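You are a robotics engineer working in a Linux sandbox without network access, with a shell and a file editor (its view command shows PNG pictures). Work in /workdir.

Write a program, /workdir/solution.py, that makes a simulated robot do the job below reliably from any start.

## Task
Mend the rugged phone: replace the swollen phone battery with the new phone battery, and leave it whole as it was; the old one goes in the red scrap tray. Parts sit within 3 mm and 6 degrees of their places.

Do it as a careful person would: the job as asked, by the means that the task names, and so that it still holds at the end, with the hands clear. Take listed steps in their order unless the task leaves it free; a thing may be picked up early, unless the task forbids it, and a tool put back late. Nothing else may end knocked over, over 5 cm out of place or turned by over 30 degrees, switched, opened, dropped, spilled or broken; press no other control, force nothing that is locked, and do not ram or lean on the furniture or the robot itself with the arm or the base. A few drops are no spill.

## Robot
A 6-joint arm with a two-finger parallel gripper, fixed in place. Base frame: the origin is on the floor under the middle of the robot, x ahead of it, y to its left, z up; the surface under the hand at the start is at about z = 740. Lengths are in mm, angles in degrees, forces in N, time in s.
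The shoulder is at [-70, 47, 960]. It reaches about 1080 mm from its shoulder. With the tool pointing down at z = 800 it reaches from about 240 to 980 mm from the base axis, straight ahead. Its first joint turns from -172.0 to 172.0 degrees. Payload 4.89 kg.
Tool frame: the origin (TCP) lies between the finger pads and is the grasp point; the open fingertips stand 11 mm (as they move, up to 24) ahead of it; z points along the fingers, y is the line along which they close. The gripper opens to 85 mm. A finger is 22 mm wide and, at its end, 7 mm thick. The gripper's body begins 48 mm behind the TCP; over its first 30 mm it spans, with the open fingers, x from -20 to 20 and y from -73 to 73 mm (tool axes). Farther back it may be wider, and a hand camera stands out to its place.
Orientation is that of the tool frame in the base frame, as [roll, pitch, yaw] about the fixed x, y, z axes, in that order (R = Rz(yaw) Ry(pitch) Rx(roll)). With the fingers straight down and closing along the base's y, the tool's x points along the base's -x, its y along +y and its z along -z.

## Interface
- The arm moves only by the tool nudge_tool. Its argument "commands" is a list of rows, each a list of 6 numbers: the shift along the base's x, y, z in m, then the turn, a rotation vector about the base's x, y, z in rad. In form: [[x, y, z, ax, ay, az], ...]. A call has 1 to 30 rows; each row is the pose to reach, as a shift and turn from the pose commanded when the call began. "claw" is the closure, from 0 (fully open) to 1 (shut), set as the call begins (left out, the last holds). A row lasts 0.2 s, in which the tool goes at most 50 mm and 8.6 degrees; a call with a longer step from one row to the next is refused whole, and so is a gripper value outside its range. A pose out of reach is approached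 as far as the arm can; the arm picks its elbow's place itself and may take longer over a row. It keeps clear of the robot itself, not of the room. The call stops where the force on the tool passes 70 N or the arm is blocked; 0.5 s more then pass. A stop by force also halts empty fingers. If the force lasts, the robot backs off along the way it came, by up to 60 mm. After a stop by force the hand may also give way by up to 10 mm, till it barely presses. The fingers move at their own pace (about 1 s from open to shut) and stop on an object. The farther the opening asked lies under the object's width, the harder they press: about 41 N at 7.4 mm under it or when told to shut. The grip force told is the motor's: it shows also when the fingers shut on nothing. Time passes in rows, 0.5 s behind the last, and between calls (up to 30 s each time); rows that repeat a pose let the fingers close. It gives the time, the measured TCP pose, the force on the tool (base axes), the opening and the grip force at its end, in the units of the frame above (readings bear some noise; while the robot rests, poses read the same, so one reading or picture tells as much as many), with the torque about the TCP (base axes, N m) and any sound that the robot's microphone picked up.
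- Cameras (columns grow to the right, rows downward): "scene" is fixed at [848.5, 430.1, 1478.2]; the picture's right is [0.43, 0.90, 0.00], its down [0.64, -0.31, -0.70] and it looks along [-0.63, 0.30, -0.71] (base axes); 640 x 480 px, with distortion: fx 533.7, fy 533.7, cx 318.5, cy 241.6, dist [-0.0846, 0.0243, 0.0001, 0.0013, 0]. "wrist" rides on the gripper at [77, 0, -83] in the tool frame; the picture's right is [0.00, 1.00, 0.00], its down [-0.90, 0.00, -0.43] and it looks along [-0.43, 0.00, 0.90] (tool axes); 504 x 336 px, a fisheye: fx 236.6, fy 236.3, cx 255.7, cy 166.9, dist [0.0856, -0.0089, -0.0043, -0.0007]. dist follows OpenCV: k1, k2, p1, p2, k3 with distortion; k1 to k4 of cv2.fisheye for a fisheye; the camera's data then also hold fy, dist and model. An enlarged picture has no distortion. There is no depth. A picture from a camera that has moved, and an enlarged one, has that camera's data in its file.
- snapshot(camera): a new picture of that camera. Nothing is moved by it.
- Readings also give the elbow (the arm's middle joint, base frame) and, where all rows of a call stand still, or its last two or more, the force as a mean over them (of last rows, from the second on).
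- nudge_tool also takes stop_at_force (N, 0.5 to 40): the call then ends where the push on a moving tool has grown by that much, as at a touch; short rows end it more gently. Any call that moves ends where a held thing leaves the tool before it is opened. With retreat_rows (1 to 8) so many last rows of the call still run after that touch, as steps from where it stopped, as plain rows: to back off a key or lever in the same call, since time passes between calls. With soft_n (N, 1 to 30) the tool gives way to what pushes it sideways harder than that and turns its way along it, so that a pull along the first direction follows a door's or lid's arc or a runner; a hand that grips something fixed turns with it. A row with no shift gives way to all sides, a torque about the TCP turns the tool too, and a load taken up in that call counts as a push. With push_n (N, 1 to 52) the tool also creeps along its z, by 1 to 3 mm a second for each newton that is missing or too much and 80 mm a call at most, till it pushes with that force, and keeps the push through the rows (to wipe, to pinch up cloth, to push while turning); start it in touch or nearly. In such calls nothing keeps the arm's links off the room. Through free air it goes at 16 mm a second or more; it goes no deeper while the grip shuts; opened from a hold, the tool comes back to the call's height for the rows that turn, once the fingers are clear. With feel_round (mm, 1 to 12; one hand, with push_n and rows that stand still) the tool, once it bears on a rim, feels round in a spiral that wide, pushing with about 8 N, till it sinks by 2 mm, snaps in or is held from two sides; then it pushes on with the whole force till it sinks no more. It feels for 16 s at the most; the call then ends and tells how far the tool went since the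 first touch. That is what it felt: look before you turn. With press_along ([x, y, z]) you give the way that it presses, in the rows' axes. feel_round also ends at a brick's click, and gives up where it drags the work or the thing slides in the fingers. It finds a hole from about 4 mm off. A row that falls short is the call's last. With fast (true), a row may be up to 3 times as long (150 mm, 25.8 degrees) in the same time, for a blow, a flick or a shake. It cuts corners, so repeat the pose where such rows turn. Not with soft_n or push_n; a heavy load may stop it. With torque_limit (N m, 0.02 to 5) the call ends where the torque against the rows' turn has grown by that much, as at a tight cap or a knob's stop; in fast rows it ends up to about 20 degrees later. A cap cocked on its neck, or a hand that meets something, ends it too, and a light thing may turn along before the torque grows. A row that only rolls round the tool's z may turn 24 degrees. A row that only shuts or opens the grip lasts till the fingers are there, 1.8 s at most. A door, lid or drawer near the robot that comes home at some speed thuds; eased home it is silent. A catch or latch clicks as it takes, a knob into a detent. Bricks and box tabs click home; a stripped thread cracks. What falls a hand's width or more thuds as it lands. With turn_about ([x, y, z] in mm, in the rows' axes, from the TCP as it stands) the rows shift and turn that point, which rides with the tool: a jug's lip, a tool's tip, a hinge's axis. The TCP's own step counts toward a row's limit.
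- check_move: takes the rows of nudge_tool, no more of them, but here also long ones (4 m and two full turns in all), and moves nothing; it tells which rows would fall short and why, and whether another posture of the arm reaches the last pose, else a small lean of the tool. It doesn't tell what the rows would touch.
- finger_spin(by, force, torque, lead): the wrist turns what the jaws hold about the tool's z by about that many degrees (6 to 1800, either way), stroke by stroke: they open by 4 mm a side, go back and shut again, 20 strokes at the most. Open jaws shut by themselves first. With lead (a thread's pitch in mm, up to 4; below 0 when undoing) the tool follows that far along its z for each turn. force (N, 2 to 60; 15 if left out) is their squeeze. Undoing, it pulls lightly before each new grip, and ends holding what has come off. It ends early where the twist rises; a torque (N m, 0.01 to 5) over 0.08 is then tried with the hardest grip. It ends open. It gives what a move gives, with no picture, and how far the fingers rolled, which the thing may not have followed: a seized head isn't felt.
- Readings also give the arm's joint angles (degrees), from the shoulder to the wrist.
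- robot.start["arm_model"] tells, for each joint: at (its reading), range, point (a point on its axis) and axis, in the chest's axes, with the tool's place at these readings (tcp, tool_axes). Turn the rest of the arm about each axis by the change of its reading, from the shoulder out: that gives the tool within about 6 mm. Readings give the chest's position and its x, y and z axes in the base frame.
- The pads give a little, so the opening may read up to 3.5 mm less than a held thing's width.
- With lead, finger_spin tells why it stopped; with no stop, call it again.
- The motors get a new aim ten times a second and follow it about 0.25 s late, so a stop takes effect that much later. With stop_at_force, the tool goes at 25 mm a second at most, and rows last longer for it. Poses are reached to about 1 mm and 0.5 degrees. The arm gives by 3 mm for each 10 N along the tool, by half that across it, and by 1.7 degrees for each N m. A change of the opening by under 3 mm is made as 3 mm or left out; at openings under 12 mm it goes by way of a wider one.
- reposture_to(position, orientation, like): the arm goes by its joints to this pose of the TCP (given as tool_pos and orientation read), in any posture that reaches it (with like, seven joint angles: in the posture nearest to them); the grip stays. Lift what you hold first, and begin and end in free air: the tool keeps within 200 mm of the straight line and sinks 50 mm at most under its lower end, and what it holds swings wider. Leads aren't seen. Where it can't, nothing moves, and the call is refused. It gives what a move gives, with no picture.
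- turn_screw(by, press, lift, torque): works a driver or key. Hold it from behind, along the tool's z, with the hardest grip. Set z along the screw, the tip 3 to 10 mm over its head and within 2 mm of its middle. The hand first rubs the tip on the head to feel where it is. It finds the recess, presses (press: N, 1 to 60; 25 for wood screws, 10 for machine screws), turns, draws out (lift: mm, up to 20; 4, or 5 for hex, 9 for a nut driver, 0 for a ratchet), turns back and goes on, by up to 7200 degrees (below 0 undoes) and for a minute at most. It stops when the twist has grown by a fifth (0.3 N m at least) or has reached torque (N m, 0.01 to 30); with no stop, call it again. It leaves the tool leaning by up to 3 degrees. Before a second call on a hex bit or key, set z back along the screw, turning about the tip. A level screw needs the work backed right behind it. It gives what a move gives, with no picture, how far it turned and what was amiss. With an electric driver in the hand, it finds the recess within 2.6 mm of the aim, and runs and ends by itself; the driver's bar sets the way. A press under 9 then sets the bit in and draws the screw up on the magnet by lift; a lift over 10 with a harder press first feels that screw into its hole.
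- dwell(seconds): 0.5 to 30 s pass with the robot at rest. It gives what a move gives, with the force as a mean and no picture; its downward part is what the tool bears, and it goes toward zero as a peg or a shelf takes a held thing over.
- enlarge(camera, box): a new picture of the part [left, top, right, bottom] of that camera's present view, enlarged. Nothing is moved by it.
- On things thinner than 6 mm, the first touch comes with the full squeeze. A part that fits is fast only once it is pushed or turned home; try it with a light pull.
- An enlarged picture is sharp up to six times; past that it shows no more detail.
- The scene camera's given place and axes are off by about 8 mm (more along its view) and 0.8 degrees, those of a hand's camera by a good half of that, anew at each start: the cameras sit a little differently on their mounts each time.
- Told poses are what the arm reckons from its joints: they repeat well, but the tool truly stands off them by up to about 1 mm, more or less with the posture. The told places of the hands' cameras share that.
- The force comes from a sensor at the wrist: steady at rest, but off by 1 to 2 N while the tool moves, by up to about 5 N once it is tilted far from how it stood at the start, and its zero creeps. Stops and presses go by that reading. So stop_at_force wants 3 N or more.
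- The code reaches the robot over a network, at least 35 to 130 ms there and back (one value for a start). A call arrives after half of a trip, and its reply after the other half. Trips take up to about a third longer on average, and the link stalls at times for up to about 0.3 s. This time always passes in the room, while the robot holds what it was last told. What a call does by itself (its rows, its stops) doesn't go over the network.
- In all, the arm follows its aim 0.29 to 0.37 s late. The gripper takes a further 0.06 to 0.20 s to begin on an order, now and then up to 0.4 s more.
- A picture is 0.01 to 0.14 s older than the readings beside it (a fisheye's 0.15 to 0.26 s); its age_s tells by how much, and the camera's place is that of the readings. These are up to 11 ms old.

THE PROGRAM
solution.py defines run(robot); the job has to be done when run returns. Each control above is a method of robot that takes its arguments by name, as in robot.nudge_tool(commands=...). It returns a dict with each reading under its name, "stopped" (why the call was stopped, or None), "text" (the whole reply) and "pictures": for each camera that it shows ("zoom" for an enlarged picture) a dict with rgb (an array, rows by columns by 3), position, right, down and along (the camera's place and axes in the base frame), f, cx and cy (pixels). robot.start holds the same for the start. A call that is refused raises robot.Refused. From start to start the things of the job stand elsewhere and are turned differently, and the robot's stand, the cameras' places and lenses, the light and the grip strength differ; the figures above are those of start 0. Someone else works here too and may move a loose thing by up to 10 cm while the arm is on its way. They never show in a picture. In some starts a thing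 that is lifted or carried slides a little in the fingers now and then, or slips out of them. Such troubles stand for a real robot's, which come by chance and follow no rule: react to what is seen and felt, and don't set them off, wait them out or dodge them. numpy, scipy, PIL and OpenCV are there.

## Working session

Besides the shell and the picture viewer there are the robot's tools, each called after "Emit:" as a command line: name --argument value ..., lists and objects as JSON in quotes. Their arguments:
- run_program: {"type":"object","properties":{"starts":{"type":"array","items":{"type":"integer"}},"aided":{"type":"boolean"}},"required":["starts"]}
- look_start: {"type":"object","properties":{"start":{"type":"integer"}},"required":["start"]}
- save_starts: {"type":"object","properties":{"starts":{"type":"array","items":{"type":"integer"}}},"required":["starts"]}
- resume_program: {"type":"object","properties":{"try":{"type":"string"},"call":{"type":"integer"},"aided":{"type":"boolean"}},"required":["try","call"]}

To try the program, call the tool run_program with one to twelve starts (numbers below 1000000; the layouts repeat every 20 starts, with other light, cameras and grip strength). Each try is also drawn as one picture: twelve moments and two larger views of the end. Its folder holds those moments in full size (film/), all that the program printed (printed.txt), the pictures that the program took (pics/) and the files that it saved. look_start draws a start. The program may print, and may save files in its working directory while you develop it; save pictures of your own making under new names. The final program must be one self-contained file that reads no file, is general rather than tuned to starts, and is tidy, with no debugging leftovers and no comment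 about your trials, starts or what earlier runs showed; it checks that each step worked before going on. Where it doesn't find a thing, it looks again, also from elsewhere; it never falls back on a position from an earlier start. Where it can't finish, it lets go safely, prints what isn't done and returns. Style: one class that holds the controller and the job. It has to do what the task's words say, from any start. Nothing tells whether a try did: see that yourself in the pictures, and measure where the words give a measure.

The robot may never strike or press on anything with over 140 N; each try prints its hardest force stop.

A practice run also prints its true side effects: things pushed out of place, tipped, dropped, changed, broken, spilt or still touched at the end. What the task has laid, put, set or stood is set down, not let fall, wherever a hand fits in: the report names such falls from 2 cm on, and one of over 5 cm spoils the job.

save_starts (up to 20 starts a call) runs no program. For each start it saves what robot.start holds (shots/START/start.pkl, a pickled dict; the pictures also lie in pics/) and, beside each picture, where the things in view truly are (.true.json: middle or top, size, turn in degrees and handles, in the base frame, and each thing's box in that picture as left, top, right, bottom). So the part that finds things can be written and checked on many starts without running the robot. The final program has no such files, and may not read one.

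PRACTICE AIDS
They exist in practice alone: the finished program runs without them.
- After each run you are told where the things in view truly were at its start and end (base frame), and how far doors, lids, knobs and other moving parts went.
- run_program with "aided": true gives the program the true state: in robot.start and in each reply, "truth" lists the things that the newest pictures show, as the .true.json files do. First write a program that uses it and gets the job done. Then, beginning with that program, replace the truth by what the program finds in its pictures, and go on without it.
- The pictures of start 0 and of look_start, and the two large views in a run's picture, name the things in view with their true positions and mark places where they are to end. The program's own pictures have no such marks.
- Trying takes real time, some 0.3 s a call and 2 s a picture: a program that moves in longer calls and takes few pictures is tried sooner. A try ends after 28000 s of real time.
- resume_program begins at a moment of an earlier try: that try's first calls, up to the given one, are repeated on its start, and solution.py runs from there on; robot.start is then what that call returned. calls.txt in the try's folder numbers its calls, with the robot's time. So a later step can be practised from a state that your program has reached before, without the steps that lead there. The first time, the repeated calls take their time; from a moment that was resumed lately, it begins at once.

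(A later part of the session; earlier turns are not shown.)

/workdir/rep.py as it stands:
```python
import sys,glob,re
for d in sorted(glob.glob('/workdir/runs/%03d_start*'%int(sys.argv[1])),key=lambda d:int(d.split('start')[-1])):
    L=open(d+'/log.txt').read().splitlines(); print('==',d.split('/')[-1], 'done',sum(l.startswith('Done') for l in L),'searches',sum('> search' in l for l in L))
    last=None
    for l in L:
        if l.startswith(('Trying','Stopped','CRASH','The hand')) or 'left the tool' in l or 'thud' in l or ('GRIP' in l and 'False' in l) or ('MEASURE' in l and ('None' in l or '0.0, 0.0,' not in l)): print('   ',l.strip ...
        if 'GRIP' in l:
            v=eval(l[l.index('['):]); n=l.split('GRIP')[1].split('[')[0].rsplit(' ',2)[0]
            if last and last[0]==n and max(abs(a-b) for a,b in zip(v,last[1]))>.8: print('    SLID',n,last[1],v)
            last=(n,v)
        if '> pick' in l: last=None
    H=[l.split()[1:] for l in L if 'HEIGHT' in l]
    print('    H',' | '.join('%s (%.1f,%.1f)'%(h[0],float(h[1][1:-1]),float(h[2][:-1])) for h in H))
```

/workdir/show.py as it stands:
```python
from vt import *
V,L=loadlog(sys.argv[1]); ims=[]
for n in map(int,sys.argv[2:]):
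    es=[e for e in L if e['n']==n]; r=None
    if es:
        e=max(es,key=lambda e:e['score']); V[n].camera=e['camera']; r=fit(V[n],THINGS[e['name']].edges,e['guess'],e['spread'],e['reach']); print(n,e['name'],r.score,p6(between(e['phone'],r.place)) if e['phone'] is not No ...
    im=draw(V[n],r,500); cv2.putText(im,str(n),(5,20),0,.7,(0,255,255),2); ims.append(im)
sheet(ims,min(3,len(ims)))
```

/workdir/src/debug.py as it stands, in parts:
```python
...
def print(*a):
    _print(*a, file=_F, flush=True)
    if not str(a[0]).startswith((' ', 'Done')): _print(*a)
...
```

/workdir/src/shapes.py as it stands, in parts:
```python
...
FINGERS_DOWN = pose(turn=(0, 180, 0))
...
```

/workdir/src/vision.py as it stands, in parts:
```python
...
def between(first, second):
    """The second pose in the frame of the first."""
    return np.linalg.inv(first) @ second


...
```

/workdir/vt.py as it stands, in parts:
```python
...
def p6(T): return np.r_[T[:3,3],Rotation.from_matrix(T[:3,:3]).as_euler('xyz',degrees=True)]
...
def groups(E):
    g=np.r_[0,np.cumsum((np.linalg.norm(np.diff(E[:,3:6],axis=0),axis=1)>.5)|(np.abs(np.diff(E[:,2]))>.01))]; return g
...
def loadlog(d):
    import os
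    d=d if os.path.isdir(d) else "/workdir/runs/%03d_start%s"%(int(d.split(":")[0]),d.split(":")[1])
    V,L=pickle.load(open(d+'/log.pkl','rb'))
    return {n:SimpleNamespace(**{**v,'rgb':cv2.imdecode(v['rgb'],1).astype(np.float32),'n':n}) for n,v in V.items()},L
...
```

View /workdir/v/m.png

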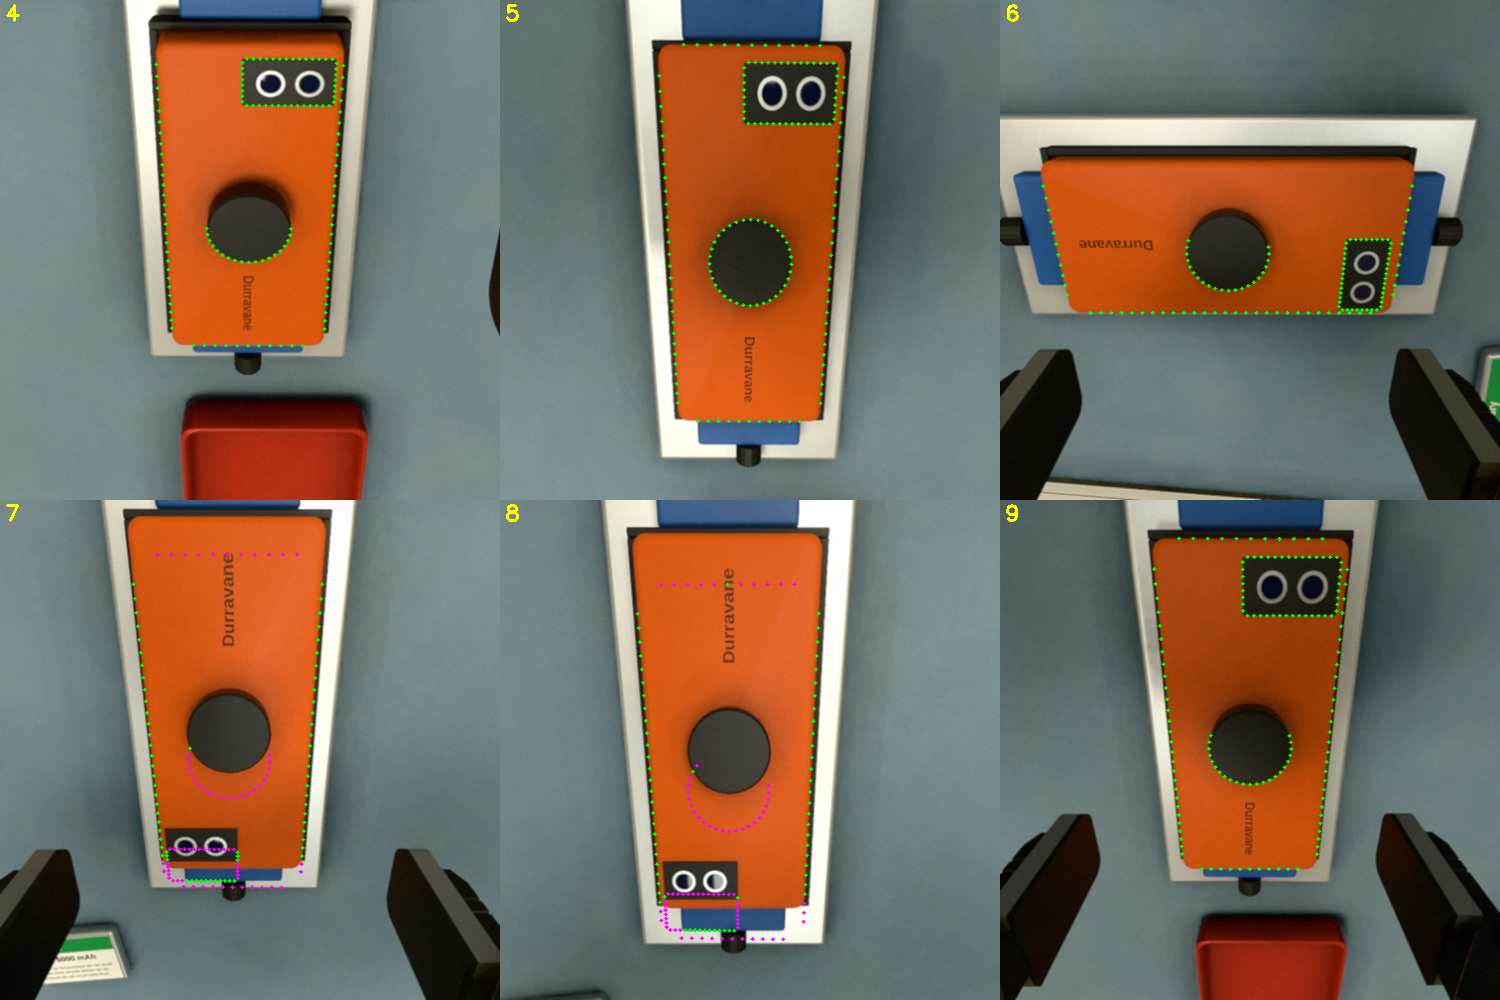

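```bash
cd /workdir; f=runs/012_start8/log.txt; grep CALIB runs/012_start*/log.txt; a=$(grep -n "> observe new battery" $f | head -1 | cut -d: -f1); sed -n "$a,+30p" $f | cut -c1-150;  f=runs/012_start0/log.txt; a=$(grep -n "slipped" $f | head -1 | cut -d: -f1); sed -n "$((a-12)),+45p" $f | cut -c1-220
```

```text
runs/012_start0/log.txt:  CALIB mount [-0.38, 4.61, -1.51, -0.05, -0.14, -0.13] phone [308.32, 694.6, 762.1, 0.0, 0.0, 0.03]
runs/012_start10/log.txt:  CALIB mount [0.4, 0.36, -0.21, 0.21, 0.25, -0.05] phone [210.9, 544.66, 762.3, 0.0, 0.0, -0.05]
runs/012_start11/log.txt:  CALIB mount [-0.96, -0.21, -4.65, 0.31, -0.63, 0.06] phone [209.61, 644.41, 762.9, 0.0, 0.0, -0.02]
runs/012_start13/log.txt:  CALIB mount [1.05, 2.51, -6.5, -0.36, 0.28, 0.14] phone [360.75, 593.7, 762.8, 0.0, 0.0, -0.02]
runs/012_start4/log.txt:  CALIB mount [-1.88, -0.65, 0.34, 0.51, -0.15, 0.23] phone [210.13, 696.29, 763.5, 0.0, 0.0, 0.07]
runs/012_start5/log.txt:  CALIB mount [0.89, 0.79, -11.28, 0.22, -0.5, 0.21] phone [360.69, 545.88, 762.9, 0.0, 0.0, -0.0]
runs/012_start8/log.txt:  CALIB mount [4.18, -0.94, 8.23, 0.09, -0.27, -0.19] phone [259.53, 545.55, 762.7, 0.0, 0.0, 0.04]
runs/012_start9/log.txt:  CALIB mount [3.54, 3.47, -14.74, -0.15, 0.47, -0.07] phone [209.35, 643.91, 762.4, 0.0, 0.0, 0.03]
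  > observe new battery
  > search new battery
      fit new battery pic 33 10 score 0.71 [241.49, -7.09, -22.49, 0.01, 0.02, 0.96]
      fit new battery pic 33 10 score 0.62 [223.37, -1.79, -21.45, -0.0, -0.05, 92.04]
      fit new battery pic 33 10 score 0.43 [-39.32, -22.01, -22.46, -0.0, -0.02, -93.8]
      fit new battery pic 33 10 score 0.53 [-180.0, 214.46, -21.67, 0.0, -0.02, -176.51]
      fit new battery pic 33 10 score 0.31 [136.89, -16.87, -21.64, 0.0, 0.01, -179.71]
      fit new battery pic 34 10 score 0.61 [241.38, -8.02, -24.91, 0.03, 0.1, 0.5]
    #139 t201 [261.36, -7.73, 207.9, 0.1, -0.2, 0.16] err [-0.0, 0.3, -0.1] F [-0.6, -0.7, 0.4] op 85.2 0.0 j6 38.3  
      fit new battery pic 35 10 score 0.62 [224.98, 17.28, -19.75, 0.0, -0.01, 0.64]
      fit new battery pic 35 10 score 0.37 [225.06, 2.34, -19.84, 0.0, -0.02, 0.47]
      fit new battery pic 35 10 score 0.37 [240.11, 4.21, -19.45, -0.0, 0.01, -89.65]
      fit new battery pic 35 10 score 0.49 [208.71, -2.09, -21.65, -0.0, -0.0, 90.79]
      fit new battery pic 35 10 score 0.42 [190.48, 45.15, -20.25, -0.0, -0.0, 0.03]
      fit new battery pic 36 10 score 0.57 [225.12, 16.83, -20.9, 0.01, 0.0, 0.22]
      fit new battery pic 37 10 score 0.28 [209.11, -2.6, -19.45, -0.0, -0.0, 90.31]
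      fit new battery pic 35 10 score 0.52 [221.37, 11.39, 5.1, -0.01, 0.01, -179.99]
      fit new battery pic 35 10 score 0.24 [208.61, 23.57, -0.58, 0.0, 0.02, 88.79]
      fit new battery pic 35 10 score 0.29 [234.17, 6.01, 3.61, -0.0, -0.0, -90.51]
      fit new battery pic 35 10 score 0.36 [144.2, -111.79, 3.92, -0.03, 0.01, 0.89]
      fit new battery pic 35 10 score 0.56 [179.25, 0.29, 0.13, 0.01, -0.0, 90.01]
      fit new battery pic 38 10 score 0.24 [178.48, -0.7, -1.3, 0.01, -0.01, 90.18]
      fit new battery pic 39 10 score 0.49 [221.55, 11.66, 1.71, -0.0, -0.01, -179.76]
      fit new battery pic 35 10 score 0.62 [224.76, 16.85, -16.79, 0.01, 0.05, 0.2]
      fit new battery pic 35 10 score 0.37 [238.29, 4.47, -12.52, -0.0, -0.0, -90.06]
      fit new battery pic 35 10 score 0.51 [208.46, 0.12, -1.69, 0.0, -0.0, 90.27]
      fit new battery pic 35 10 score 0.55 [178.73, -0.2, -5.3, -0.0, 0.01, 90.47]
      fit new battery pic 35 10 score 0.26 [208.49, 23.65, -10.2, 0.0, 0.01, 89.96]
      fit new battery pic 40 10 score 0.56 [225.06, 16.81, -20.84, 0.01, 0.09, 0.23]
      fit new battery pic 41 10 score 0.27 [178.51, -0.67, -1.36, -0.01, 0.01, 90.05]
    #147 t207 [241.98, 11.68, 208.2, 0.1, -0.2, 89.76] err [0.6, -0.3, 0.2] F [0.6, -0.2, -0.3] op 85.2 0.1 j6 -49.1  
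    #178 t261 [170.24, -79.6, 17.7, 0.1, -0.1, -0.13] err [0.0, 0.4, -0.3] F [0.4, 0.2, -0.2] op 27.2 0.2 j6 45.5  
    #179 t263 [170.34, -79.6, 17.9, 0.1, -0.2, -0.13] err [0.1, 0.4, -0.1] F [0.5, 0.4, -0.2] op 27.2 0.1 j6 45.5  
    #180 t264 [170.24, -79.6, 6.3, 0.1, -0.2, -0.13] err [0.0, 0.4, -0.4] F [0.6, 0.4, 0.6] op 27.2 0.0 j6 45.5  
    #181 t266 [170.24, -79.6, 6.4, 0.1, -0.2, -0.13] err [0.0, 0.4, -0.3] F [0.4, 0.3, 0.7] op 17.9 41.2 j6 45.5  
  > check_grip battery connector
      fit battery connector pic 43 0.2 score 1.00 [170.49, -80.26, -22.03, 0.0, 0.03, -0.27]
      fit battery connector pic 43 10 score 1.00 [170.94, -80.26, -22.6, 0.0, -0.19, -0.26]
  GRIP battery connector True [0.15, -0.71, -28.43, -0.1, 0.23, -0.14]
    #183 t269 [170.14, -79.6, 16.6, 0.1, -0.2, -0.13] err [-0.1, 0.4, -0.1] F [0.2, 0.1, -0.1] op 17.9 40.4 j6 45.5  
  > insert battery connector
    #184 t270 [170.04, -79.8, 46.5, 0.1, -0.1, -0.13] err [-0.2, 0.2, -0.9] F [0.1, 0.7, -0.6] op 17.9 40.9 j6 45.5  
    #185 t272 [15.27, -16.81, 47.3, -0.0, -0.3, -0.13] err [0.0, 0.0, 0.0] F [-0.4, 1.1, 0.1] op 0.0 28.9 j6 58.3 stopped in row 8: the held thing left the tool; the commanded pose is now the measured one 
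Trying again: the battery connector slipped out of the fingers.
    #186 t274 [14.87, -16.71, 178.0, 0.2, -0.2, -0.13] err [-0.4, 0.1, 0.0] F [0.0, -0.5, -0.2] op 0.0 29.3 j6 58.3  
  > free_spots battery connector
    #187 t275 [14.57, -17.01, 238.3, 0.1, -0.2, -0.13] err [-0.7, -0.2, 0.3] F [0.5, 0.1, -0.4] op 0.0 29.4 j6 58.3  
    #188 t277 [19.99, -169.91, 237.6, 0.0, 0.1, -0.03] err [-0.0, 0.1, -0.4] F [0.3, 0.8, -0.2] op 85.2 0.1 j6 49.7  
  SPOTS [[172.5, -80.0], [-7.5, -202.0], [-211.5, -48.0], [-67.5, -202.0]]
  > observe battery connector
    #190 t280 [25.17, -17.32, 237.8, -0.2, 0.1, -0.03] err [-0.4, 0.3, -0.2] F [0.1, 0.5, -0.7] op 85.2 0.1 j6 57.5  
    #191 t282 [25.37, -17.62, 68.5, -0.0, 0.1, -0.03] err [-0.2, -0.0, -0.1] F [0.1, 0.2, 0.5] op 85.2 0.0 j6 57.4  
  > measure battery connector
      fit battery connector pic 45 0.15 score 0.05 [15.58, -13.96, -0.0, -0.0, 0.0, 0.01]
      fit battery connector pic 45 10 score 0.05 [15.58, -13.95, -0.0, -0.0, 0.01, 0.41]
      fit battery connector pic 45 10 score 0.03 [15.59, -13.73, 18.83, -0.76, -0.06, 0.22]
  MEASURE battery connector None
  > search battery connector
    #193 t284 [25.17, -17.82, 208.2, 0.1, 0.1, -0.03] err [-0.4, -0.2, 0.2] F [0.1, 0.2, -1.0] op 85.2 0.1 j6 57.4  
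    #194 t285 [35.27, -18.02, 207.8, -0.0, 0.1, -0.03] err [-0.3, -0.5, -0.2] F [-0.8, 0.5, -0.1] op 85.2 0.1 j6 56.7  
      fit battery connector pic 46 10 score 0.59 [58.25, -67.82, -22.65, 0.01, 0.0, 0.3]
      fit battery connector pic 46 10 score 0.39 [-15.88, 0.88, -24.57, 0.01, 0.0, -179.75]
      fit battery connector pic 46 10 score 0.42 [58.54, -47.35, -20.14, 0.01, -0.0, -97.43]
      fit battery connector pic 46 10 score 0.39 [69.95, -53.08, -22.64, 0.0, 0.01, -173.54]
      fit battery connector pic 46 10 score 0.33 [84.05, -67.71, -23.14, -0.0, -0.02, 160.07]
      fit battery connector pic 47 10 score 0.28 [58.13, -67.44, -22.95, 0.01, 0.01, -1.21]
      fit battery connector pic 48 10 score 0.13 [57.94, -47.21, -19.05, 0.01, -0.01, -97.32]
      fit battery connector pic 46 10 score 0.51 [49.72, -44.37, 5.05, 0.01, 0.0, -92.62]
      fit battery connector pic 46 10 score 0.50 [49.21, -69.87, 5.0, -0.01, -0.01, 90.45]
      fit battery connector pic 46 10 score 0.39 [37.41, -56.49, 3.27, -0.01, 0.02, 1.58]
      fit battery connector pic 46 10 score 0.45 [62.56, -57.28, 4.4, 0.01, -0.02, -176.07]
      fit battery connector pic 46 10 score 0.45 [-15.14, -54.34, 5.26, 0.0, -0.01, -88.4]
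      fit battery connector pic 49 10 score 0.31 [51.83, -44.88, -0.93, 0.02, 0.06, -92.9]
      fit battery connector pic 50 10 score 0.30 [50.14, -70.35, -1.12, -0.02, -0.04, 87.82]
      fit battery connector pic 46 10 score 0.52 [54.16, -66.14, -9.85, 0.01, 0.01, 0.48]
      fit battery connector pic 46 10 score 0.53 [54.28, -45.93, -6.98, 0.01, -0.01, -96.16]
      fit battery connector pic 46 10 score 0.27 [-17.25, 0.78, -9.8, 0.0, 0.0, -179.14]
```

```bash
cd /workdir; python3 show.py 12:0 44 46 47 49 >/dev/null; cp v/m.png v/a.png; python3 show.py 12:8 33 34 35 36 32 >/dev/null; grep -c . runs/012_start8/log.txt; grep -E "MEASURE|> search|> observe" runs/012_start8/log.txt | tail -n +16 | head; grep -A12 "> observe new battery" runs/012_start8/log.txt | tail -30 | cut -c1-130
```

```text
825
  > observe swollen battery
  MEASURE swollen battery [23.41, -0.07, 0.0, 0.0, 0.0, -0.03]
  > observe swollen battery
  MEASURE swollen battery [225.0, 14.28, -17.99, 0.0, 0.0, 0.19]
  > observe scrap tray
  MEASURE scrap tray [225.06, 14.53, -22.01, 0.0, 0.0, 0.0]
  > observe new battery
  > search new battery
  MEASURE new battery None
  > search new battery
      fit new battery pic 111 10 score 0.62 [225.25, 17.24, -20.11, 0.0, -0.02, -0.02]
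      fit new battery pic 111 10 score 0.43 [240.41, 4.26, -20.37, -0.0, 0.0, -89.97]
--
  > observe new battery
    #298 t375 [234.78, 17.59, 237.6, -0.1, 0.1, -0.14] err [-0.0, 0.6, -0.4] F [-0.3, -0.7, 0.0] op 85.2 0.1 j6 41.6  
    #299 t377 [235.78, 17.68, 52.6, -0.0, -0.0, -0.14] err [1.0, 0.7, -0.4] F [-0.2, -0.4, 0.3] op 85.2 0.0 j6 41.5  
  > measure new battery
      fit new battery pic 132 0.15 score 0.38 [224.89, 16.71, -18.0, 0.0, -0.0, 0.13]
      fit new battery pic 132 10 score 0.49 [224.88, 16.91, -19.2, 0.52, 0.93, 0.31]
      fit new battery pic 132 10 score 0.49 [225.39, 17.01, -20.24, 0.4, 0.04, 0.23]
  MEASURE new battery None
  > search new battery
    #301 t379 [235.08, 17.59, 208.3, -0.0, -0.0, -0.14] err [0.3, 0.6, 0.3] F [-0.6, -0.7, 0.2] op 85.2 0.1 j6 41.6  
    #302 t380 [245.68, 17.48, 207.5, -0.0, -0.0, -0.14] err [0.9, 0.5, -0.5] F [-0.4, -0.7, 0.8] op 85.2 0.1 j6 41.0  
      fit new battery pic 133 10 score 0.61 [225.16, 17.26, -20.13, -0.0, -0.03, -0.23]
      fit new battery pic 133 10 score 0.42 [240.15, 4.44, -19.79, -0.0, 0.0, -90.08]
--
  > observe new battery
    #335 t415 [234.98, 17.29, 237.6, -0.0, -0.0, 0.06] err [0.1, 0.4, -0.4] F [-0.9, -0.8, 0.1] op 85.2 0.0 j6 41.4  
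    #336 t418 [235.58, 17.59, 53.0, 0.1, -0.1, 0.06] err [0.7, 0.7, 0.0] F [-0.6, -0.3, 0.2] op 85.2 0.2 j6 41.3  
  > measure new battery
      fit new battery pic 154 0.15 score 0.42 [224.86, 16.67, -18.0, 0.0, -0.0, 0.04]
      fit new battery pic 154 10 score 0.50 [224.92, 16.92, -19.56, 0.6, 0.98, 0.26]
      fit new battery pic 154 10 score 0.50 [225.37, 17.0, -20.49, 0.43, 0.17, 0.18]
  MEASURE new battery None
  > search new battery
    #338 t420 [235.38, 17.39, 208.3, 0.1, -0.1, 0.06] err [0.5, 0.5, 0.3] F [0.2, -0.1, 0.5] op 85.2 0.1 j6 41.3  
    #339 t421 [245.38, 17.48, 207.7, 0.1, -0.1, 0.06] err [0.5, 0.6, -0.3] F [-1.2, 0.4, 0.4] op 85.2 0.1 j6 40.8  
      fit new battery pic 155 10 score 0.61 [225.22, 17.33, -19.91, 0.0, -0.02, 0.15]
      fit new battery pic 155 10 score 0.43 [240.07, 4.61, -18.79, -0.0, -0.0, -89.81]
```

View /workdir/v/a.png

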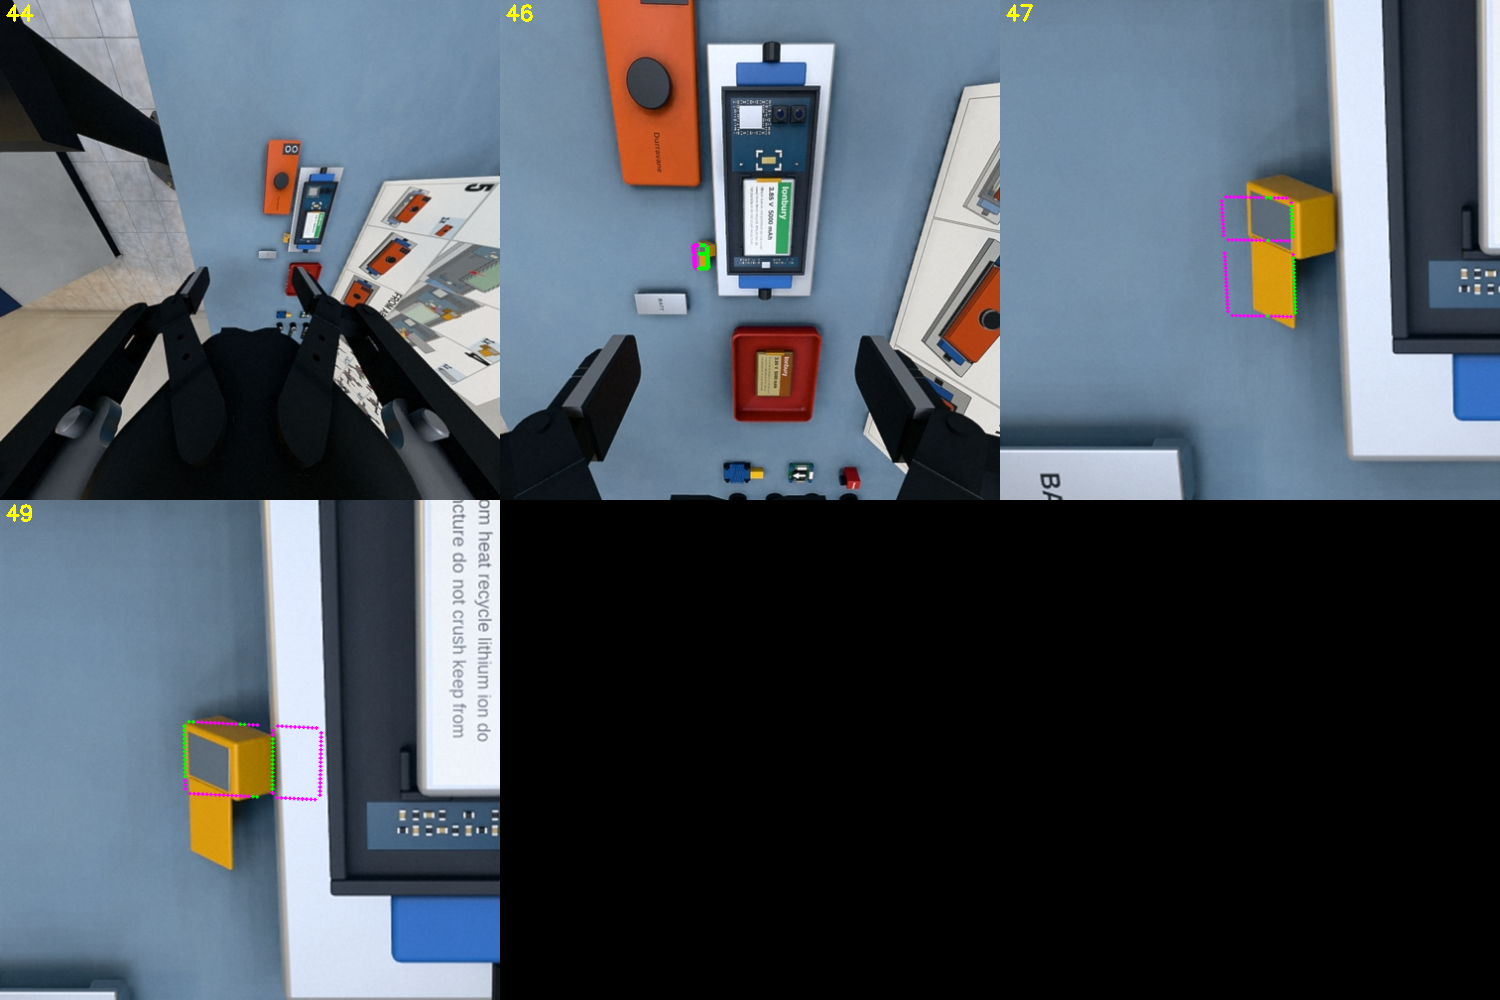

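View /workdir/v/m.png

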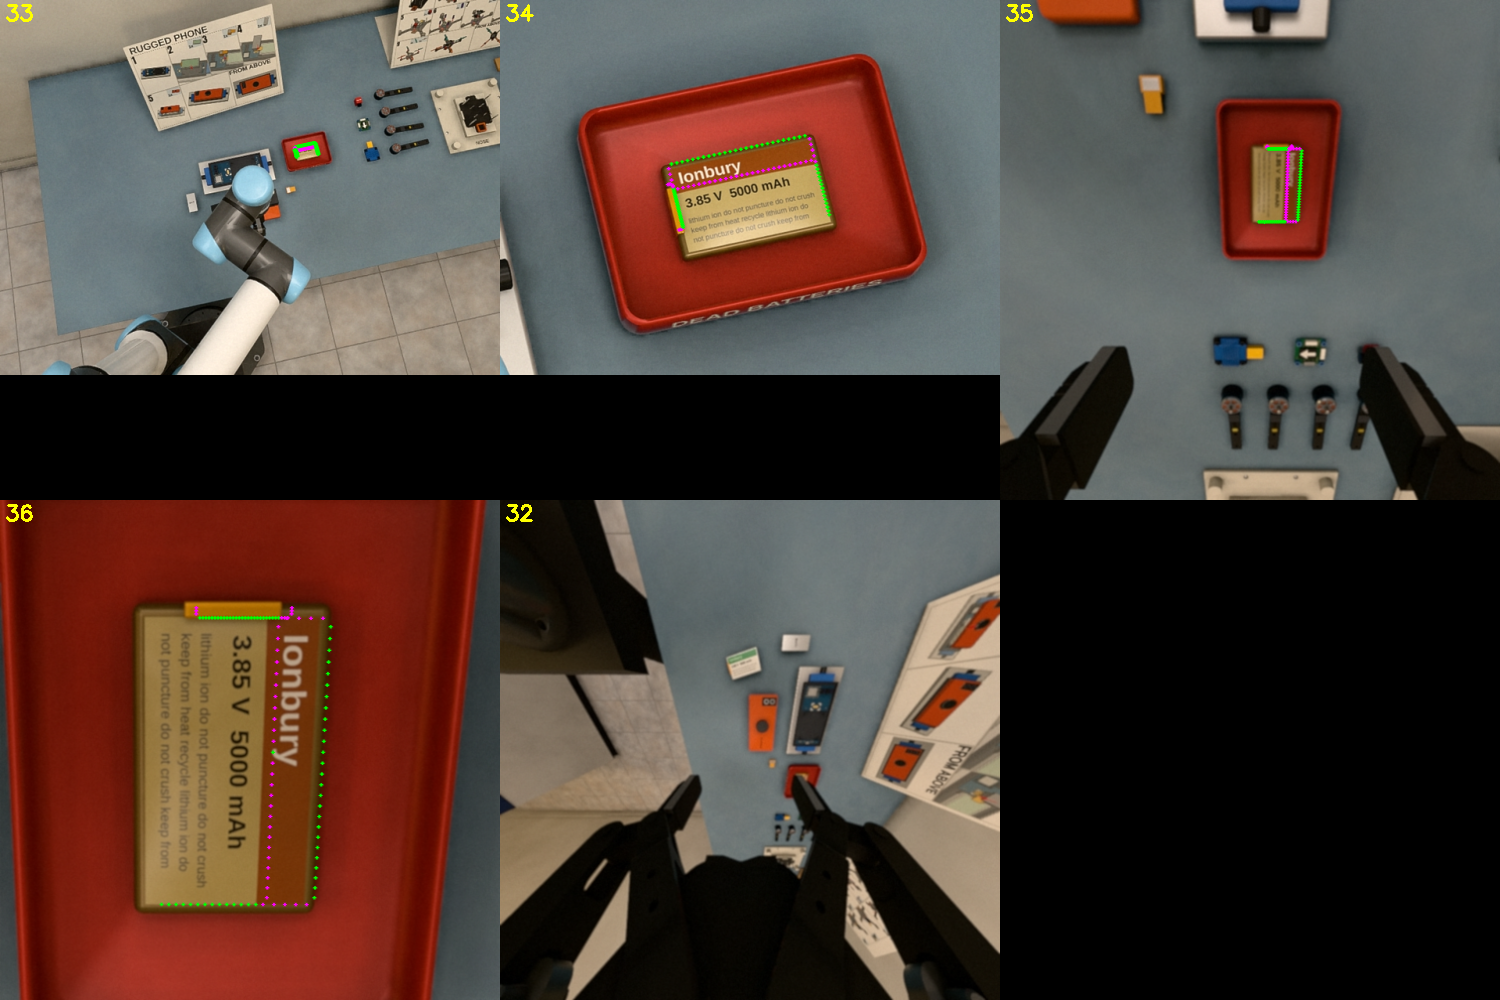

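```bash
cd /workdir; python3 rep.py 12 | cut -c1-200 | grep -v "can't be made" | uniq; python3 - <<'E'
import glob,re,collections,numpy as np
S=collections.defaultdict(list)
for f in glob.glob('/workdir/runs/012*/log.txt'):
    mode=None
    for l in open(f):
        m=re.match(r'  > (measure|check_grip) (.*)',l)
        if m: mode=m.groups(); continue
        if mode and l.startswith('      fit'):
            S[mode].append(float(l.split('score')[1].split()[0])); mode=None
for k in sorted(S): print(k,np.sort(S[k])[np.array(sorted(S[k]))>.55][:12])
E
f=runs/012_start10/log.txt; a=$(grep -n "slipped" $f | head -1 | cut -d: -f1); sed -n "$((a-8)),+2p;$((a-5)),+5p" $f | cut -c1-220; grep -E "MEASURE (sw|scr)" runs/012_start9/log.txt runs/012_start10/log.txt
```

```text
== 012_start0 done 5 searches 12
    #185 t272 [15.27, -16.81, 47.3, -0.0, -0.3, -0.13] err [0.0, 0.0, 0.0] F [-0.4, 1.1, 0.1] op 0.0 28.9 j6 58.3 stopped in row 8: the held thing left the tool; the commande
    Trying again: the battery connector slipped out of the fingers.
    MEASURE battery connector None
    Stopped: gave up on the battery connector. Not done: plug in the battery connector; fit the connector shield; fit the back cover; see that the swollen battery is still in
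    H -0.11 (-0.1,0.1)
== 012_start1 done 0 searches 0
    Stopped: the phone wasn't seen well enough. Not done: take off the back cover; take off the connector shield; unplug the battery connector; put the swollen battery in the
    H 
== 012_start3 done 0 searches 0
    Stopped: the phone wasn't seen well enough. Not done: take off the back cover; take off the connector shield; unplug the battery connector; put the swollen battery in the
    H 
== 012_start4 done 9 searches 2
    MEASURE connector shield [-122.03, -120.33, -23.59, -0.05, 0.41, -0.05]
    SLID  new battery [-0.35, 0.86, -23.92, -0.1, -0.08, -179.84] [-0.5, -1.05, -23.93, -0.1, -0.12, -179.86]
    H -0.53 (-0.1,0.4) | 1.27 (0.2,0.1) | 1.43 (0.1,-0.2) | 1.57 (-0.4,0.4)
== 012_start5 done 9 searches 2
    SLID  new battery [-0.07, -0.89, -23.97, -0.11, 0.2, 179.97] [-0.91, -0.63, -24.05, -0.11, 0.01, 179.92]
    H -0.04 (0.1,-0.0) | 1.50 (0.1,0.0) | 1.27 (-0.3,-0.2) | 1.25 (0.1,0.3)
== 012_start8 done 4 searches 14
    MEASURE new battery None
    Stopped: gave up on the new battery. Not done: put in the new battery; plug in the battery connector; fit the connector shield; fit the back cover; see that the swollen b
    H 
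== 012_start9 done 9 searches 3
    SLID  new battery [0.03, -0.87, -24.28, 0.29, 0.06, 179.92] [1.59, 0.95, -24.34, 0.28, -0.08, 179.85]
    MEASURE swollen battery None
    H -0.24 (0.8,0.3) | 1.18 (0.0,0.2) | 0.91 (0.1,-0.0) | 1.10 (0.3,0.1)
== 012_start10 done 9 searches 2
    #122 t179 [23.7, 0.06, 34.7, 0.0, -0.0, 0.45] err [0.0, 0.0, 0.0] F [-0.1, 0.2, 0.5] op 0.0 19.7 j6 58.3 stopped in row 6: the held thing left the tool; the commanded pos
    Trying again: the swollen battery slipped out of the fingers.
    SLID  new battery [-0.31, -0.01, -23.81, 0.1, 0.07, 179.95] [-2.58, 0.31, -23.82, 0.1, 0.06, 179.95]
    H 0.08 (0.1,0.3) | 1.28 (0.1,0.2) | 1.14 (-0.1,0.3) | 1.37 (0.2,-0.2)
== 012_start11 done 9 searches 2
    SLID  new battery [-0.08, -0.47, -24.05, 0.2, 0.11, 179.97] [1.51, 1.08, -24.13, 0.19, -0.1, 179.98]
    H -0.13 (0.7,0.1) | 1.46 (0.2,0.5) | 1.32 (-0.4,-0.5) | 1.20 (0.1,0.3)
== 012_start13 done 9 searches 2
    H 0.11 (-0.7,0.5) | 1.18 (-0.4,-0.0) | 1.24 (-0.3,-0.2) | 1.01 (-0.4,0.4)
== 012_start14 done 0 searches 0
    Stopped: the phone wasn't seen well enough. Not done: take off the back cover; take off the connector shield; unplug the battery connector; put the swollen battery in the
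    H 
== 012_start16 done 0 searches 0
    Stopped: the phone wasn't seen well enough. Not done: take off the back cover; take off the connector shield; unplug the battery connector; put the swollen battery in the
    H 
('check_grip', 'back cover') [0.94 0.94 0.95 0.95 0.95 0.95 0.95 0.95 0.95 0.95 0.95 0.95]
('check_grip', 'battery connector') [0.9  0.9  0.94 0.94 0.96 0.96 0.96 0.97 0.97 0.97 0.97 0.97]
('check_grip', 'connector shield') [0.78 0.81 0.81 0.82 0.82 0.82 0.82 0.85 0.85 0.86 0.86 0.86]
('check_grip', 'new battery') [0.83 1.   1.   1.   1.   1.   1.   1.   1.   1.   1.   1.  ]
('check_grip', 'swollen battery') [0.61 0.7  0.72 0.77 0.79 0.82 0.85 0.88 0.89]
('measure', 'back cover') [1. 1. 1. 1. 1. 1. 1. 1. 1. 1. 1. 1.]
('measure', 'battery connector') [0.93 0.93 0.93 0.94 0.94 0.94 0.94 0.95 0.95 0.95 0.95 0.97]
('measure', 'connector shield') [0.73 0.82 0.82 0.83 0.86 0.86 0.92 0.92 0.93 0.94 0.94 0.94]
('measure', 'new battery') [0.94 0.96 1.   1.   1.   1.   1.   1.   1.   1.   1.   1.  ]
('measure', 'scrap tray') [1. 1. 1. 1. 1. 1. 1. 1. 1. 1. 1. 1.]
('measure', 'swollen battery') [0.75 0.76 0.78 0.78 0.79 0.82 0.82 0.87 0.89 0.9  0.91 0.91]
    #118 t172 [23.5, 0.06, 36.8, 0.1, -0.1, 0.05] err [0.2, 0.0, 0.0] F [0.1, 0.2, 0.9] op 55.1 0.1 j6 58.7  
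    #119 t174 [23.5, -0.04, 23.8, 0.2, -0.1, 0.05] err [0.2, -0.1, 0.0] F [0.2, 0.0, 0.6] op 55.1 0.1 j6 58.7  
    #120 t176 [23.5, -0.14, 24.0, 0.1, -0.1, 0.05] err [0.2, -0.2, 0.2] F [0.2, -0.1, 0.4] op 45.9 40.5 j6 58.7  
  > check_grip swollen battery
      fit swollen battery pic 29 0.2 score 0.82 [23.11, -0.15, 0.04, -0.0, -0.08, 0.03]
      fit swollen battery pic 29 10 score 0.82 [23.04, -0.16, 0.17, -0.01, -0.11, 0.01]
  GRIP swollen battery True [-0.43, -0.05, -23.96, -0.1, 0.02, -0.02]
    #122 t179 [23.7, 0.06, 34.7, 0.0, -0.0, 0.45] err [0.0, 0.0, 0.0] F [-0.1, 0.2, 0.5] op 0.0 19.7 j6 58.3 stopped in row 6: the held thing left the tool; the commanded pose is now the measured one 
Trying again: the swollen battery slipped out of the fingers.
runs/012_start9/log.txt:  MEASURE scrap tray [224.69, 15.13, -22.01, 0.0, 0.0, 0.04]
runs/012_start9/log.txt:  MEASURE swollen battery [22.79, 0.15, -0.01, 0.0, 0.0, -0.01]
runs/012_start9/log.txt:  MEASURE swollen battery [224.65, 14.94, -18.0, 0.0, 0.0, 0.0]
runs/012_start9/log.txt:  MEASURE scrap tray [225.01, 15.18, -22.01, 0.0, 0.0, 0.03]
runs/012_start9/log.txt:  MEASURE swollen battery None
runs/012_start9/log.txt:  MEASURE swollen battery [196.39, 26.19, -18.0, 0.0, 0.0, -0.16]
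runs/012_start9/log.txt:  MEASURE scrap tray [224.68, 14.84, -22.01, 0.0, 0.0, 0.01]
runs/012_start10/log.txt:  MEASURE scrap tray [225.02, 15.32, -21.99, 0.0, 0.0, 179.99]
runs/012_start10/log.txt:  MEASURE swollen battery [23.26, 0.06, 0.01, 0.0, 0.0, 0.05]
runs/012_start10/log.txt:  MEASURE scrap tray [224.89, 15.08, -22.0, 0.0, 0.0, -179.98]
runs/012_start10/log.txt:  MEASURE swollen battery [22.99, -0.19, 0.0, 0.0, 0.0, -0.14]
runs/012_start10/log.txt:  MEASURE swollen battery [225.13, 15.32, -18.0, 0.0, 0.0, -0.09]
runs/012_start10/log.txt:  MEASURE scrap tray [224.94, 15.14, -22.0, 0.0, 0.0, -179.98]
runs/012_start10/log.txt:  MEASURE swollen battery [225.21, 15.32, -17.98, 0.0, 0.0, -0.07]
runs/012_start10/log.txt:  MEASURE scrap tray [224.99, 15.21, -22.0, 0.0, 0.0, -179.99]
```

```bash
cd /workdir; cat > t4.py <<'E'
from vt import *
for s in (9,11,4):
    V,L=loadlog('12:%d'%s)
    for n,v in V.items():
        es=[e for e in L if e['n']==n and e['holding']]
        if es: print(s,n,es[0]['name'],p6(between(v.tool,v.told))[:3], p6(FINGERS_DOWN@between(v.tool,es[0]['place'])), v.opening)
E
python3 t4.py; f=runs/012_start9/log.txt; a=$(grep -n "> pick new" $f | head -1 | cut -d: -f1); sed -n "$a,+42p" $f | cut -c1-160
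```

```text
9 12 back cover [ 76.58  -0.7  -79.83] [ -0.49  -0.99 -40.12   0.    -0.19   0.1 ] 34.8
9 16 connector shield [ 75.98  -0.5  -79.84] [  2.09  -0.87 -25.33   0.01  -0.21   0.03] 56.7
9 20 battery connector [ 76.08  -0.62 -79.84] [  0.86  -0.81 -28.99  -0.19  -0.2   -0.11] 18.1
9 29 swollen battery [ 76.28  -0.82 -79.84] [  0.23  -0.98 -24.    -0.2   -0.23   0.02] 45.9
9 38 new battery [ 76.3   -0.65 -79.74] [  0.03  -0.87 -24.28   0.29   0.06 179.92] 45.9
9 39 new battery [ 74.14   0.9  -79.47] [  1.59   0.95 -24.34   0.28  -0.08 179.85] 45.9
9 43 battery connector [ 76.19  -0.67 -79.6 ] [  0.35  -0.76 -28.91   0.1    0.29  -0.12] 18.1
9 44 battery connector [ 76.59  -0.67 -79.8 ] [  0.1   -0.78 -28.92   0.1    0.29  -0.14] 18.1
9 48 connector shield [ 75.96  -0.87 -79.63] [  2.66  -0.74 -25.22   0.1    0.     0.02] 56.7
9 49 connector shield [ 76.36  -0.67 -79.63] [  2.37  -0.89 -25.2    0.1   -0.11   0.12] 56.7
9 53 back cover [ 76.2   -0.51 -79.7 ] [ -0.18  -0.82 -40.47   0.1    0.02   0.29] 34.8
9 54 back cover [ 76.3   -0.55 -79.9 ] [ -0.31  -0.9  -40.5    0.1   -0.01   0.17] 34.8
11 12 back cover [ 77.69  -0.61 -83.43] [  0.25  -0.57 -39.7   -0.2   -0.2    0.29] 34.8
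11 16 connector shield [ 77.83  -0.68 -83.2 ] [  1.54  -0.59 -25.14  -0.2   -0.29   0.21] 56.8
11 20 battery connector [ 77.49  -0.73 -83.24] [  0.61  -0.6  -28.99  -0.3   -0.21   0.05] 18.0
11 29 swollen battery [ 77.69  -0.68 -83.03] [  0.    -0.5  -24.09  -0.2   -0.25   0.22] 46.0
11 38 new battery [ 78.09  -0.7  -83.33] [ -0.08  -0.47 -24.05   0.2    0.11 179.97] 46.0
11 39 new battery [ 75.98   0.74 -83.07] [  1.51   1.08 -24.13   0.19  -0.1  179.98] 46.0
11 43 battery connector [ 77.65  -0.8  -83.46] [  0.91  -0.62 -28.82  -0.    -0.08   0.08] 18.0
11 44 battery connector [ 77.55  -0.5  -83.46] [  0.98  -0.34 -28.84  -0.01  -0.06   0.1 ] 18.0
11 48 connector shield [ 77.74  -0.69 -83.47] [  1.29  -0.73 -24.67  -0.09  -0.01   0.22] 56.8
11 49 connector shield [ 78.09  -0.98 -83.31] [  0.94  -0.96 -24.67  -0.09  -0.04   0.26] 56.8
11 53 back cover [ 77.65  -0.76 -82.96] [ -0.06  -0.73 -40.37   0.    -0.07  -0.07] 34.8
11 54 back cover [ 77.85  -0.81 -83.16] [ -0.31  -0.62 -40.4   -0.    -0.08  -0.13] 34.8
4 12 back cover [ 77.35   0.92 -83.27] [ -0.51   0.82 -39.99   0.1   -0.08   0.11] 34.7
4 16 connector shield [ 77.39   1.23 -83.24] [  2.82   1.35 -25.31   0.3   -0.21   0.28] 56.8
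4 20 battery connector [ 77.11   1.07 -83.37] [  0.93   1.19 -28.98   0.2    0.17   0.09] 18.0
4 29 swollen battery [ 77.25   0.92 -83.17] [ -0.64   1.08 -23.29   0.1   -0.1    0.19] 45.9
4 38 new battery [ 76.32   0.78 -83.1 ] [  -0.35    0.86  -23.92   -0.1    -0.08 -179.84] 45.9
4 39 new battery [ 76.61  -1.15 -83.17] [  -0.5    -1.05  -23.93   -0.1    -0.12 -179.86] 45.9
4 43 battery connector [ 77.3    0.89 -83.2 ] [  0.35   0.99 -28.81   0.1    0.     0.03] 18.0
4 44 battery connector [ 77.3    0.75 -83.2 ] [  0.32   0.97 -28.83   0.1    0.03   0.1 ] 18.0
4 48 connector shield [ 77.3    0.99 -83.3 ] [  2.14   0.79 -24.97   0.1    0.12   0.17] 56.8
4 49 connector shield [ 77.11   1.04 -83.27] [  2.49   0.89 -24.98   0.11   0.07   0.18] 56.8
4 53 back cover [ 77.34   0.9  -83.27] [ -0.51   0.82 -40.36   0.3   -0.07  -0.07] 34.7
4 54 back cover [ 77.44   1.   -83.17] [ -0.66   0.93 -40.42   0.3   -0.05  -0.03] 34.7
  > pick new battery
    #148 t205 [-216.59, -65.09, 58.4, 0.3, 0.2, -4.23] err [-0.6, 0.0, 0.4] F [0.1, 0.0, -0.6] op 85.3 0.1 j6 87.4  
    #149 t206 [-225.49, -65.19, 58.2, 0.3, 0.2, -4.23] err [-0.4, -0.5, 0.2] F [0.4, 0.1, -0.2] op 55.1 0.0 j6 88.3  
    #150 t208 [-225.39, -65.09, 14.4, 0.3, 0.2, -4.23] err [-0.3, -0.4, -0.3] F [0.3, -0.3, 0.1] op 55.1 0.1 j6 88.3  
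    #151 t209 [-225.39, -65.19, 14.4, 0.3, 0.2, -4.23] err [-0.3, -0.5, -0.3] F [0.4, 0.0, 0.1] op 55.1 0.0 j6 88.3  
    #152 t210 [-225.39, -64.29, 14.6, 0.3, 0.2, -4.23] err [-0.5, 0.0, -0.1] F [0.2, -0.1, -0.1] op 55.1 0.1 j6 88.3  
    #153 t212 [-225.29, -64.39, 2.1, 0.3, 0.2, -4.23] err [-0.4, -0.1, 0.4] F [0.1, -0.2, 0.2] op 55.1 0.1 j6 88.3  
    #154 t215 [-225.29, -64.29, 2.2, 0.3, 0.2, -4.23] err [-0.4, 0.0, 0.5] F [0.1, -0.3, 0.4] op 45.9 29.8 j6 88.3  
  > check_grip new battery
      fit new battery pic 38 0.2 score 1.00 [-225.4, -65.03, -22.08, -0.01, -0.14, 175.69]
      fit new battery pic 38 10 score 0.95 [-225.86, -65.12, -22.79, -0.03, 2.47, 176.05]
  GRIP new battery True [0.03, -0.87, -24.28, 0.29, 0.06, 179.92]
    #156 t217 [-225.29, -64.39, 11.6, 0.3, 0.2, -4.23] err [-0.4, -0.1, -0.1] F [0.4, 0.2, -1.1] op 45.9 30.1 j6 88.3  
  > insert new battery
    #157 t218 [-225.29, -64.69, 43.2, 0.3, 0.2, -4.23] err [-0.4, -0.4, -0.1] F [0.0, -0.1, -1.0] op 45.9 30.2 j6 88.3  
    #158 t223 [-18.96, -11.6, 42.6, 0.6, 0.2, 149.37] err [-0.5, -0.4, -0.7] F [-0.2, -0.2, -0.9] op 45.9 30.6 j6 -83.0  
    #159 t224 [22.65, -1.02, 43.0, 0.7, 0.1, -179.93] err [-0.1, -0.4, -0.3] F [0.1, 0.0, -1.0] op 45.9 30.0 j6 -116.6  
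    #160 t225 [22.65, -1.02, 34.4, 0.7, 0.1, -179.93] err [-0.1, -0.4, 0.1] F [0.1, -0.2, -0.5] op 45.9 31.1 j6 -116.6  
  > check_grip new battery
      fit new battery pic 39 0.2 score 0.83 [21.1, -2.27, 10.07, -0.42, -0.18, -0.07]
      fit new battery pic 39 10 score 0.96 [21.1, -2.11, 8.95, -0.44, 2.41, 0.31]
  GRIP new battery True [1.59, 0.95, -24.34, 0.28, -0.08, 179.85]
    #162 t227 [24.15, 0.88, 30.0, 0.7, 0.1, -179.93] err [-0.3, -0.3, -0.3] F [0.1, -0.2, -0.7] op 45.9 30.8 j6 -116.6  
    #163 t228 [24.15, 0.88, 30.0, 0.7, 0.1, -179.93] err [-0.4, -0.6, -0.3] F [0.2, -0.3, -0.7] op 45.9 31.3 j6 -116.6  
    #164 t230 [24.15, 0.88, 30.0, 0.7, 0.1, -179.93] err [-0.6, -0.8, -0.3] F [0.0, 0.0, -0.8] op 45.9 30.9 j6 -116.6  
    #165 t231 [25.25, 1.88, 30.0, 0.7, 0.1, -179.93] err [0.3, -0.1, -0.3] F [-0.1, 0.0, -0.7] op 45.9 29.8 j6 -116.6  
    #166 t234 [25.05, 1.68, 24.2, 0.6, 0.2, -179.93] err [0.0, 0.0, 0.0] F [0.4, 0.1, 0.7] op 45.9 29.9 j6 -116.6 stopped in row 10: the force on the tool chang
    #167 t235 [25.05, 1.58, 24.1, 0.5, 0.2, -179.93] err [0.0, -0.1, 2.4] F [-0.1, -1.7, 4.3] op 45.9 30.4 j6 -116.6  
    #168 t236 [25.05, 1.58, 24.1, 0.4, 0.2, -179.93] err [0.0, -0.1, 3.6] F [0.0, -2.7, 6.7] op 45.9 30.8 j6 -116.6  
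  > height_over_seat new battery
  HEIGHT -0.24 [0.76, 0.31, -0.24, -0.12, -0.28, -0.07]
    #169 t237 [25.05, 1.58, 24.2, 0.6, 0.2, -179.93] err [0.0, -0.1, 0.8] F [0.2, -0.8, 2.6] op 45.9 30.5 j6 -116.6  
  > release
    #170 t239 [25.15, 1.78, 23.3, 0.6, 0.2, -179.93] err [0.1, 0.1, -0.1] F [0.3, -0.2, 0.4] op 54.0 0.1 j6 -116.6  
    #171 t241 [25.15, 1.78, 37.5, 0.6, 0.2, -179.93] err [0.1, 0.1, 0.1] F [0.2, 0.1, -0.4] op 54.0 0.2 j6 -116.6  
  > observe new battery
    #172 t242 [25.35, 1.78, 64.4, 0.5, 0.2, -179.93] err [0.3, 0.1, -0.1] F [0.1, 0.0, -0.5] op 54.0 0.0 j6 -116.6  
    #173 t246 [32.45, 0.38, 64.3, 0.1, 0.2, 23.67] err [0.0, -0.2, -0.2] F [-0.2, 0.0, -0.3] op 85.3 0.1 j6 38.9  
    #174 t248 [33.25, 0.38, 64.4, -0.1, -0.2, 0.17] err [-0.3, 0.0, -0.1] F [-0.3, 0.1, 0.0] op 85.3 0.0 j6 62.5  
  > measure new battery
      fit new battery pic 40 0.15 score 1.00 [23.41, 0.53, -0.02, -0.0, 0.01, -0.02]
      fit new battery pic 40 10 score 1.00 [23.85, 0.57, -1.06, -0.26, -0.54, -0.01]
      fit new battery pic 40 10 score 0.96 [24.29, 0.41, 0.05, -0.77, -3.05, -0.18]
```

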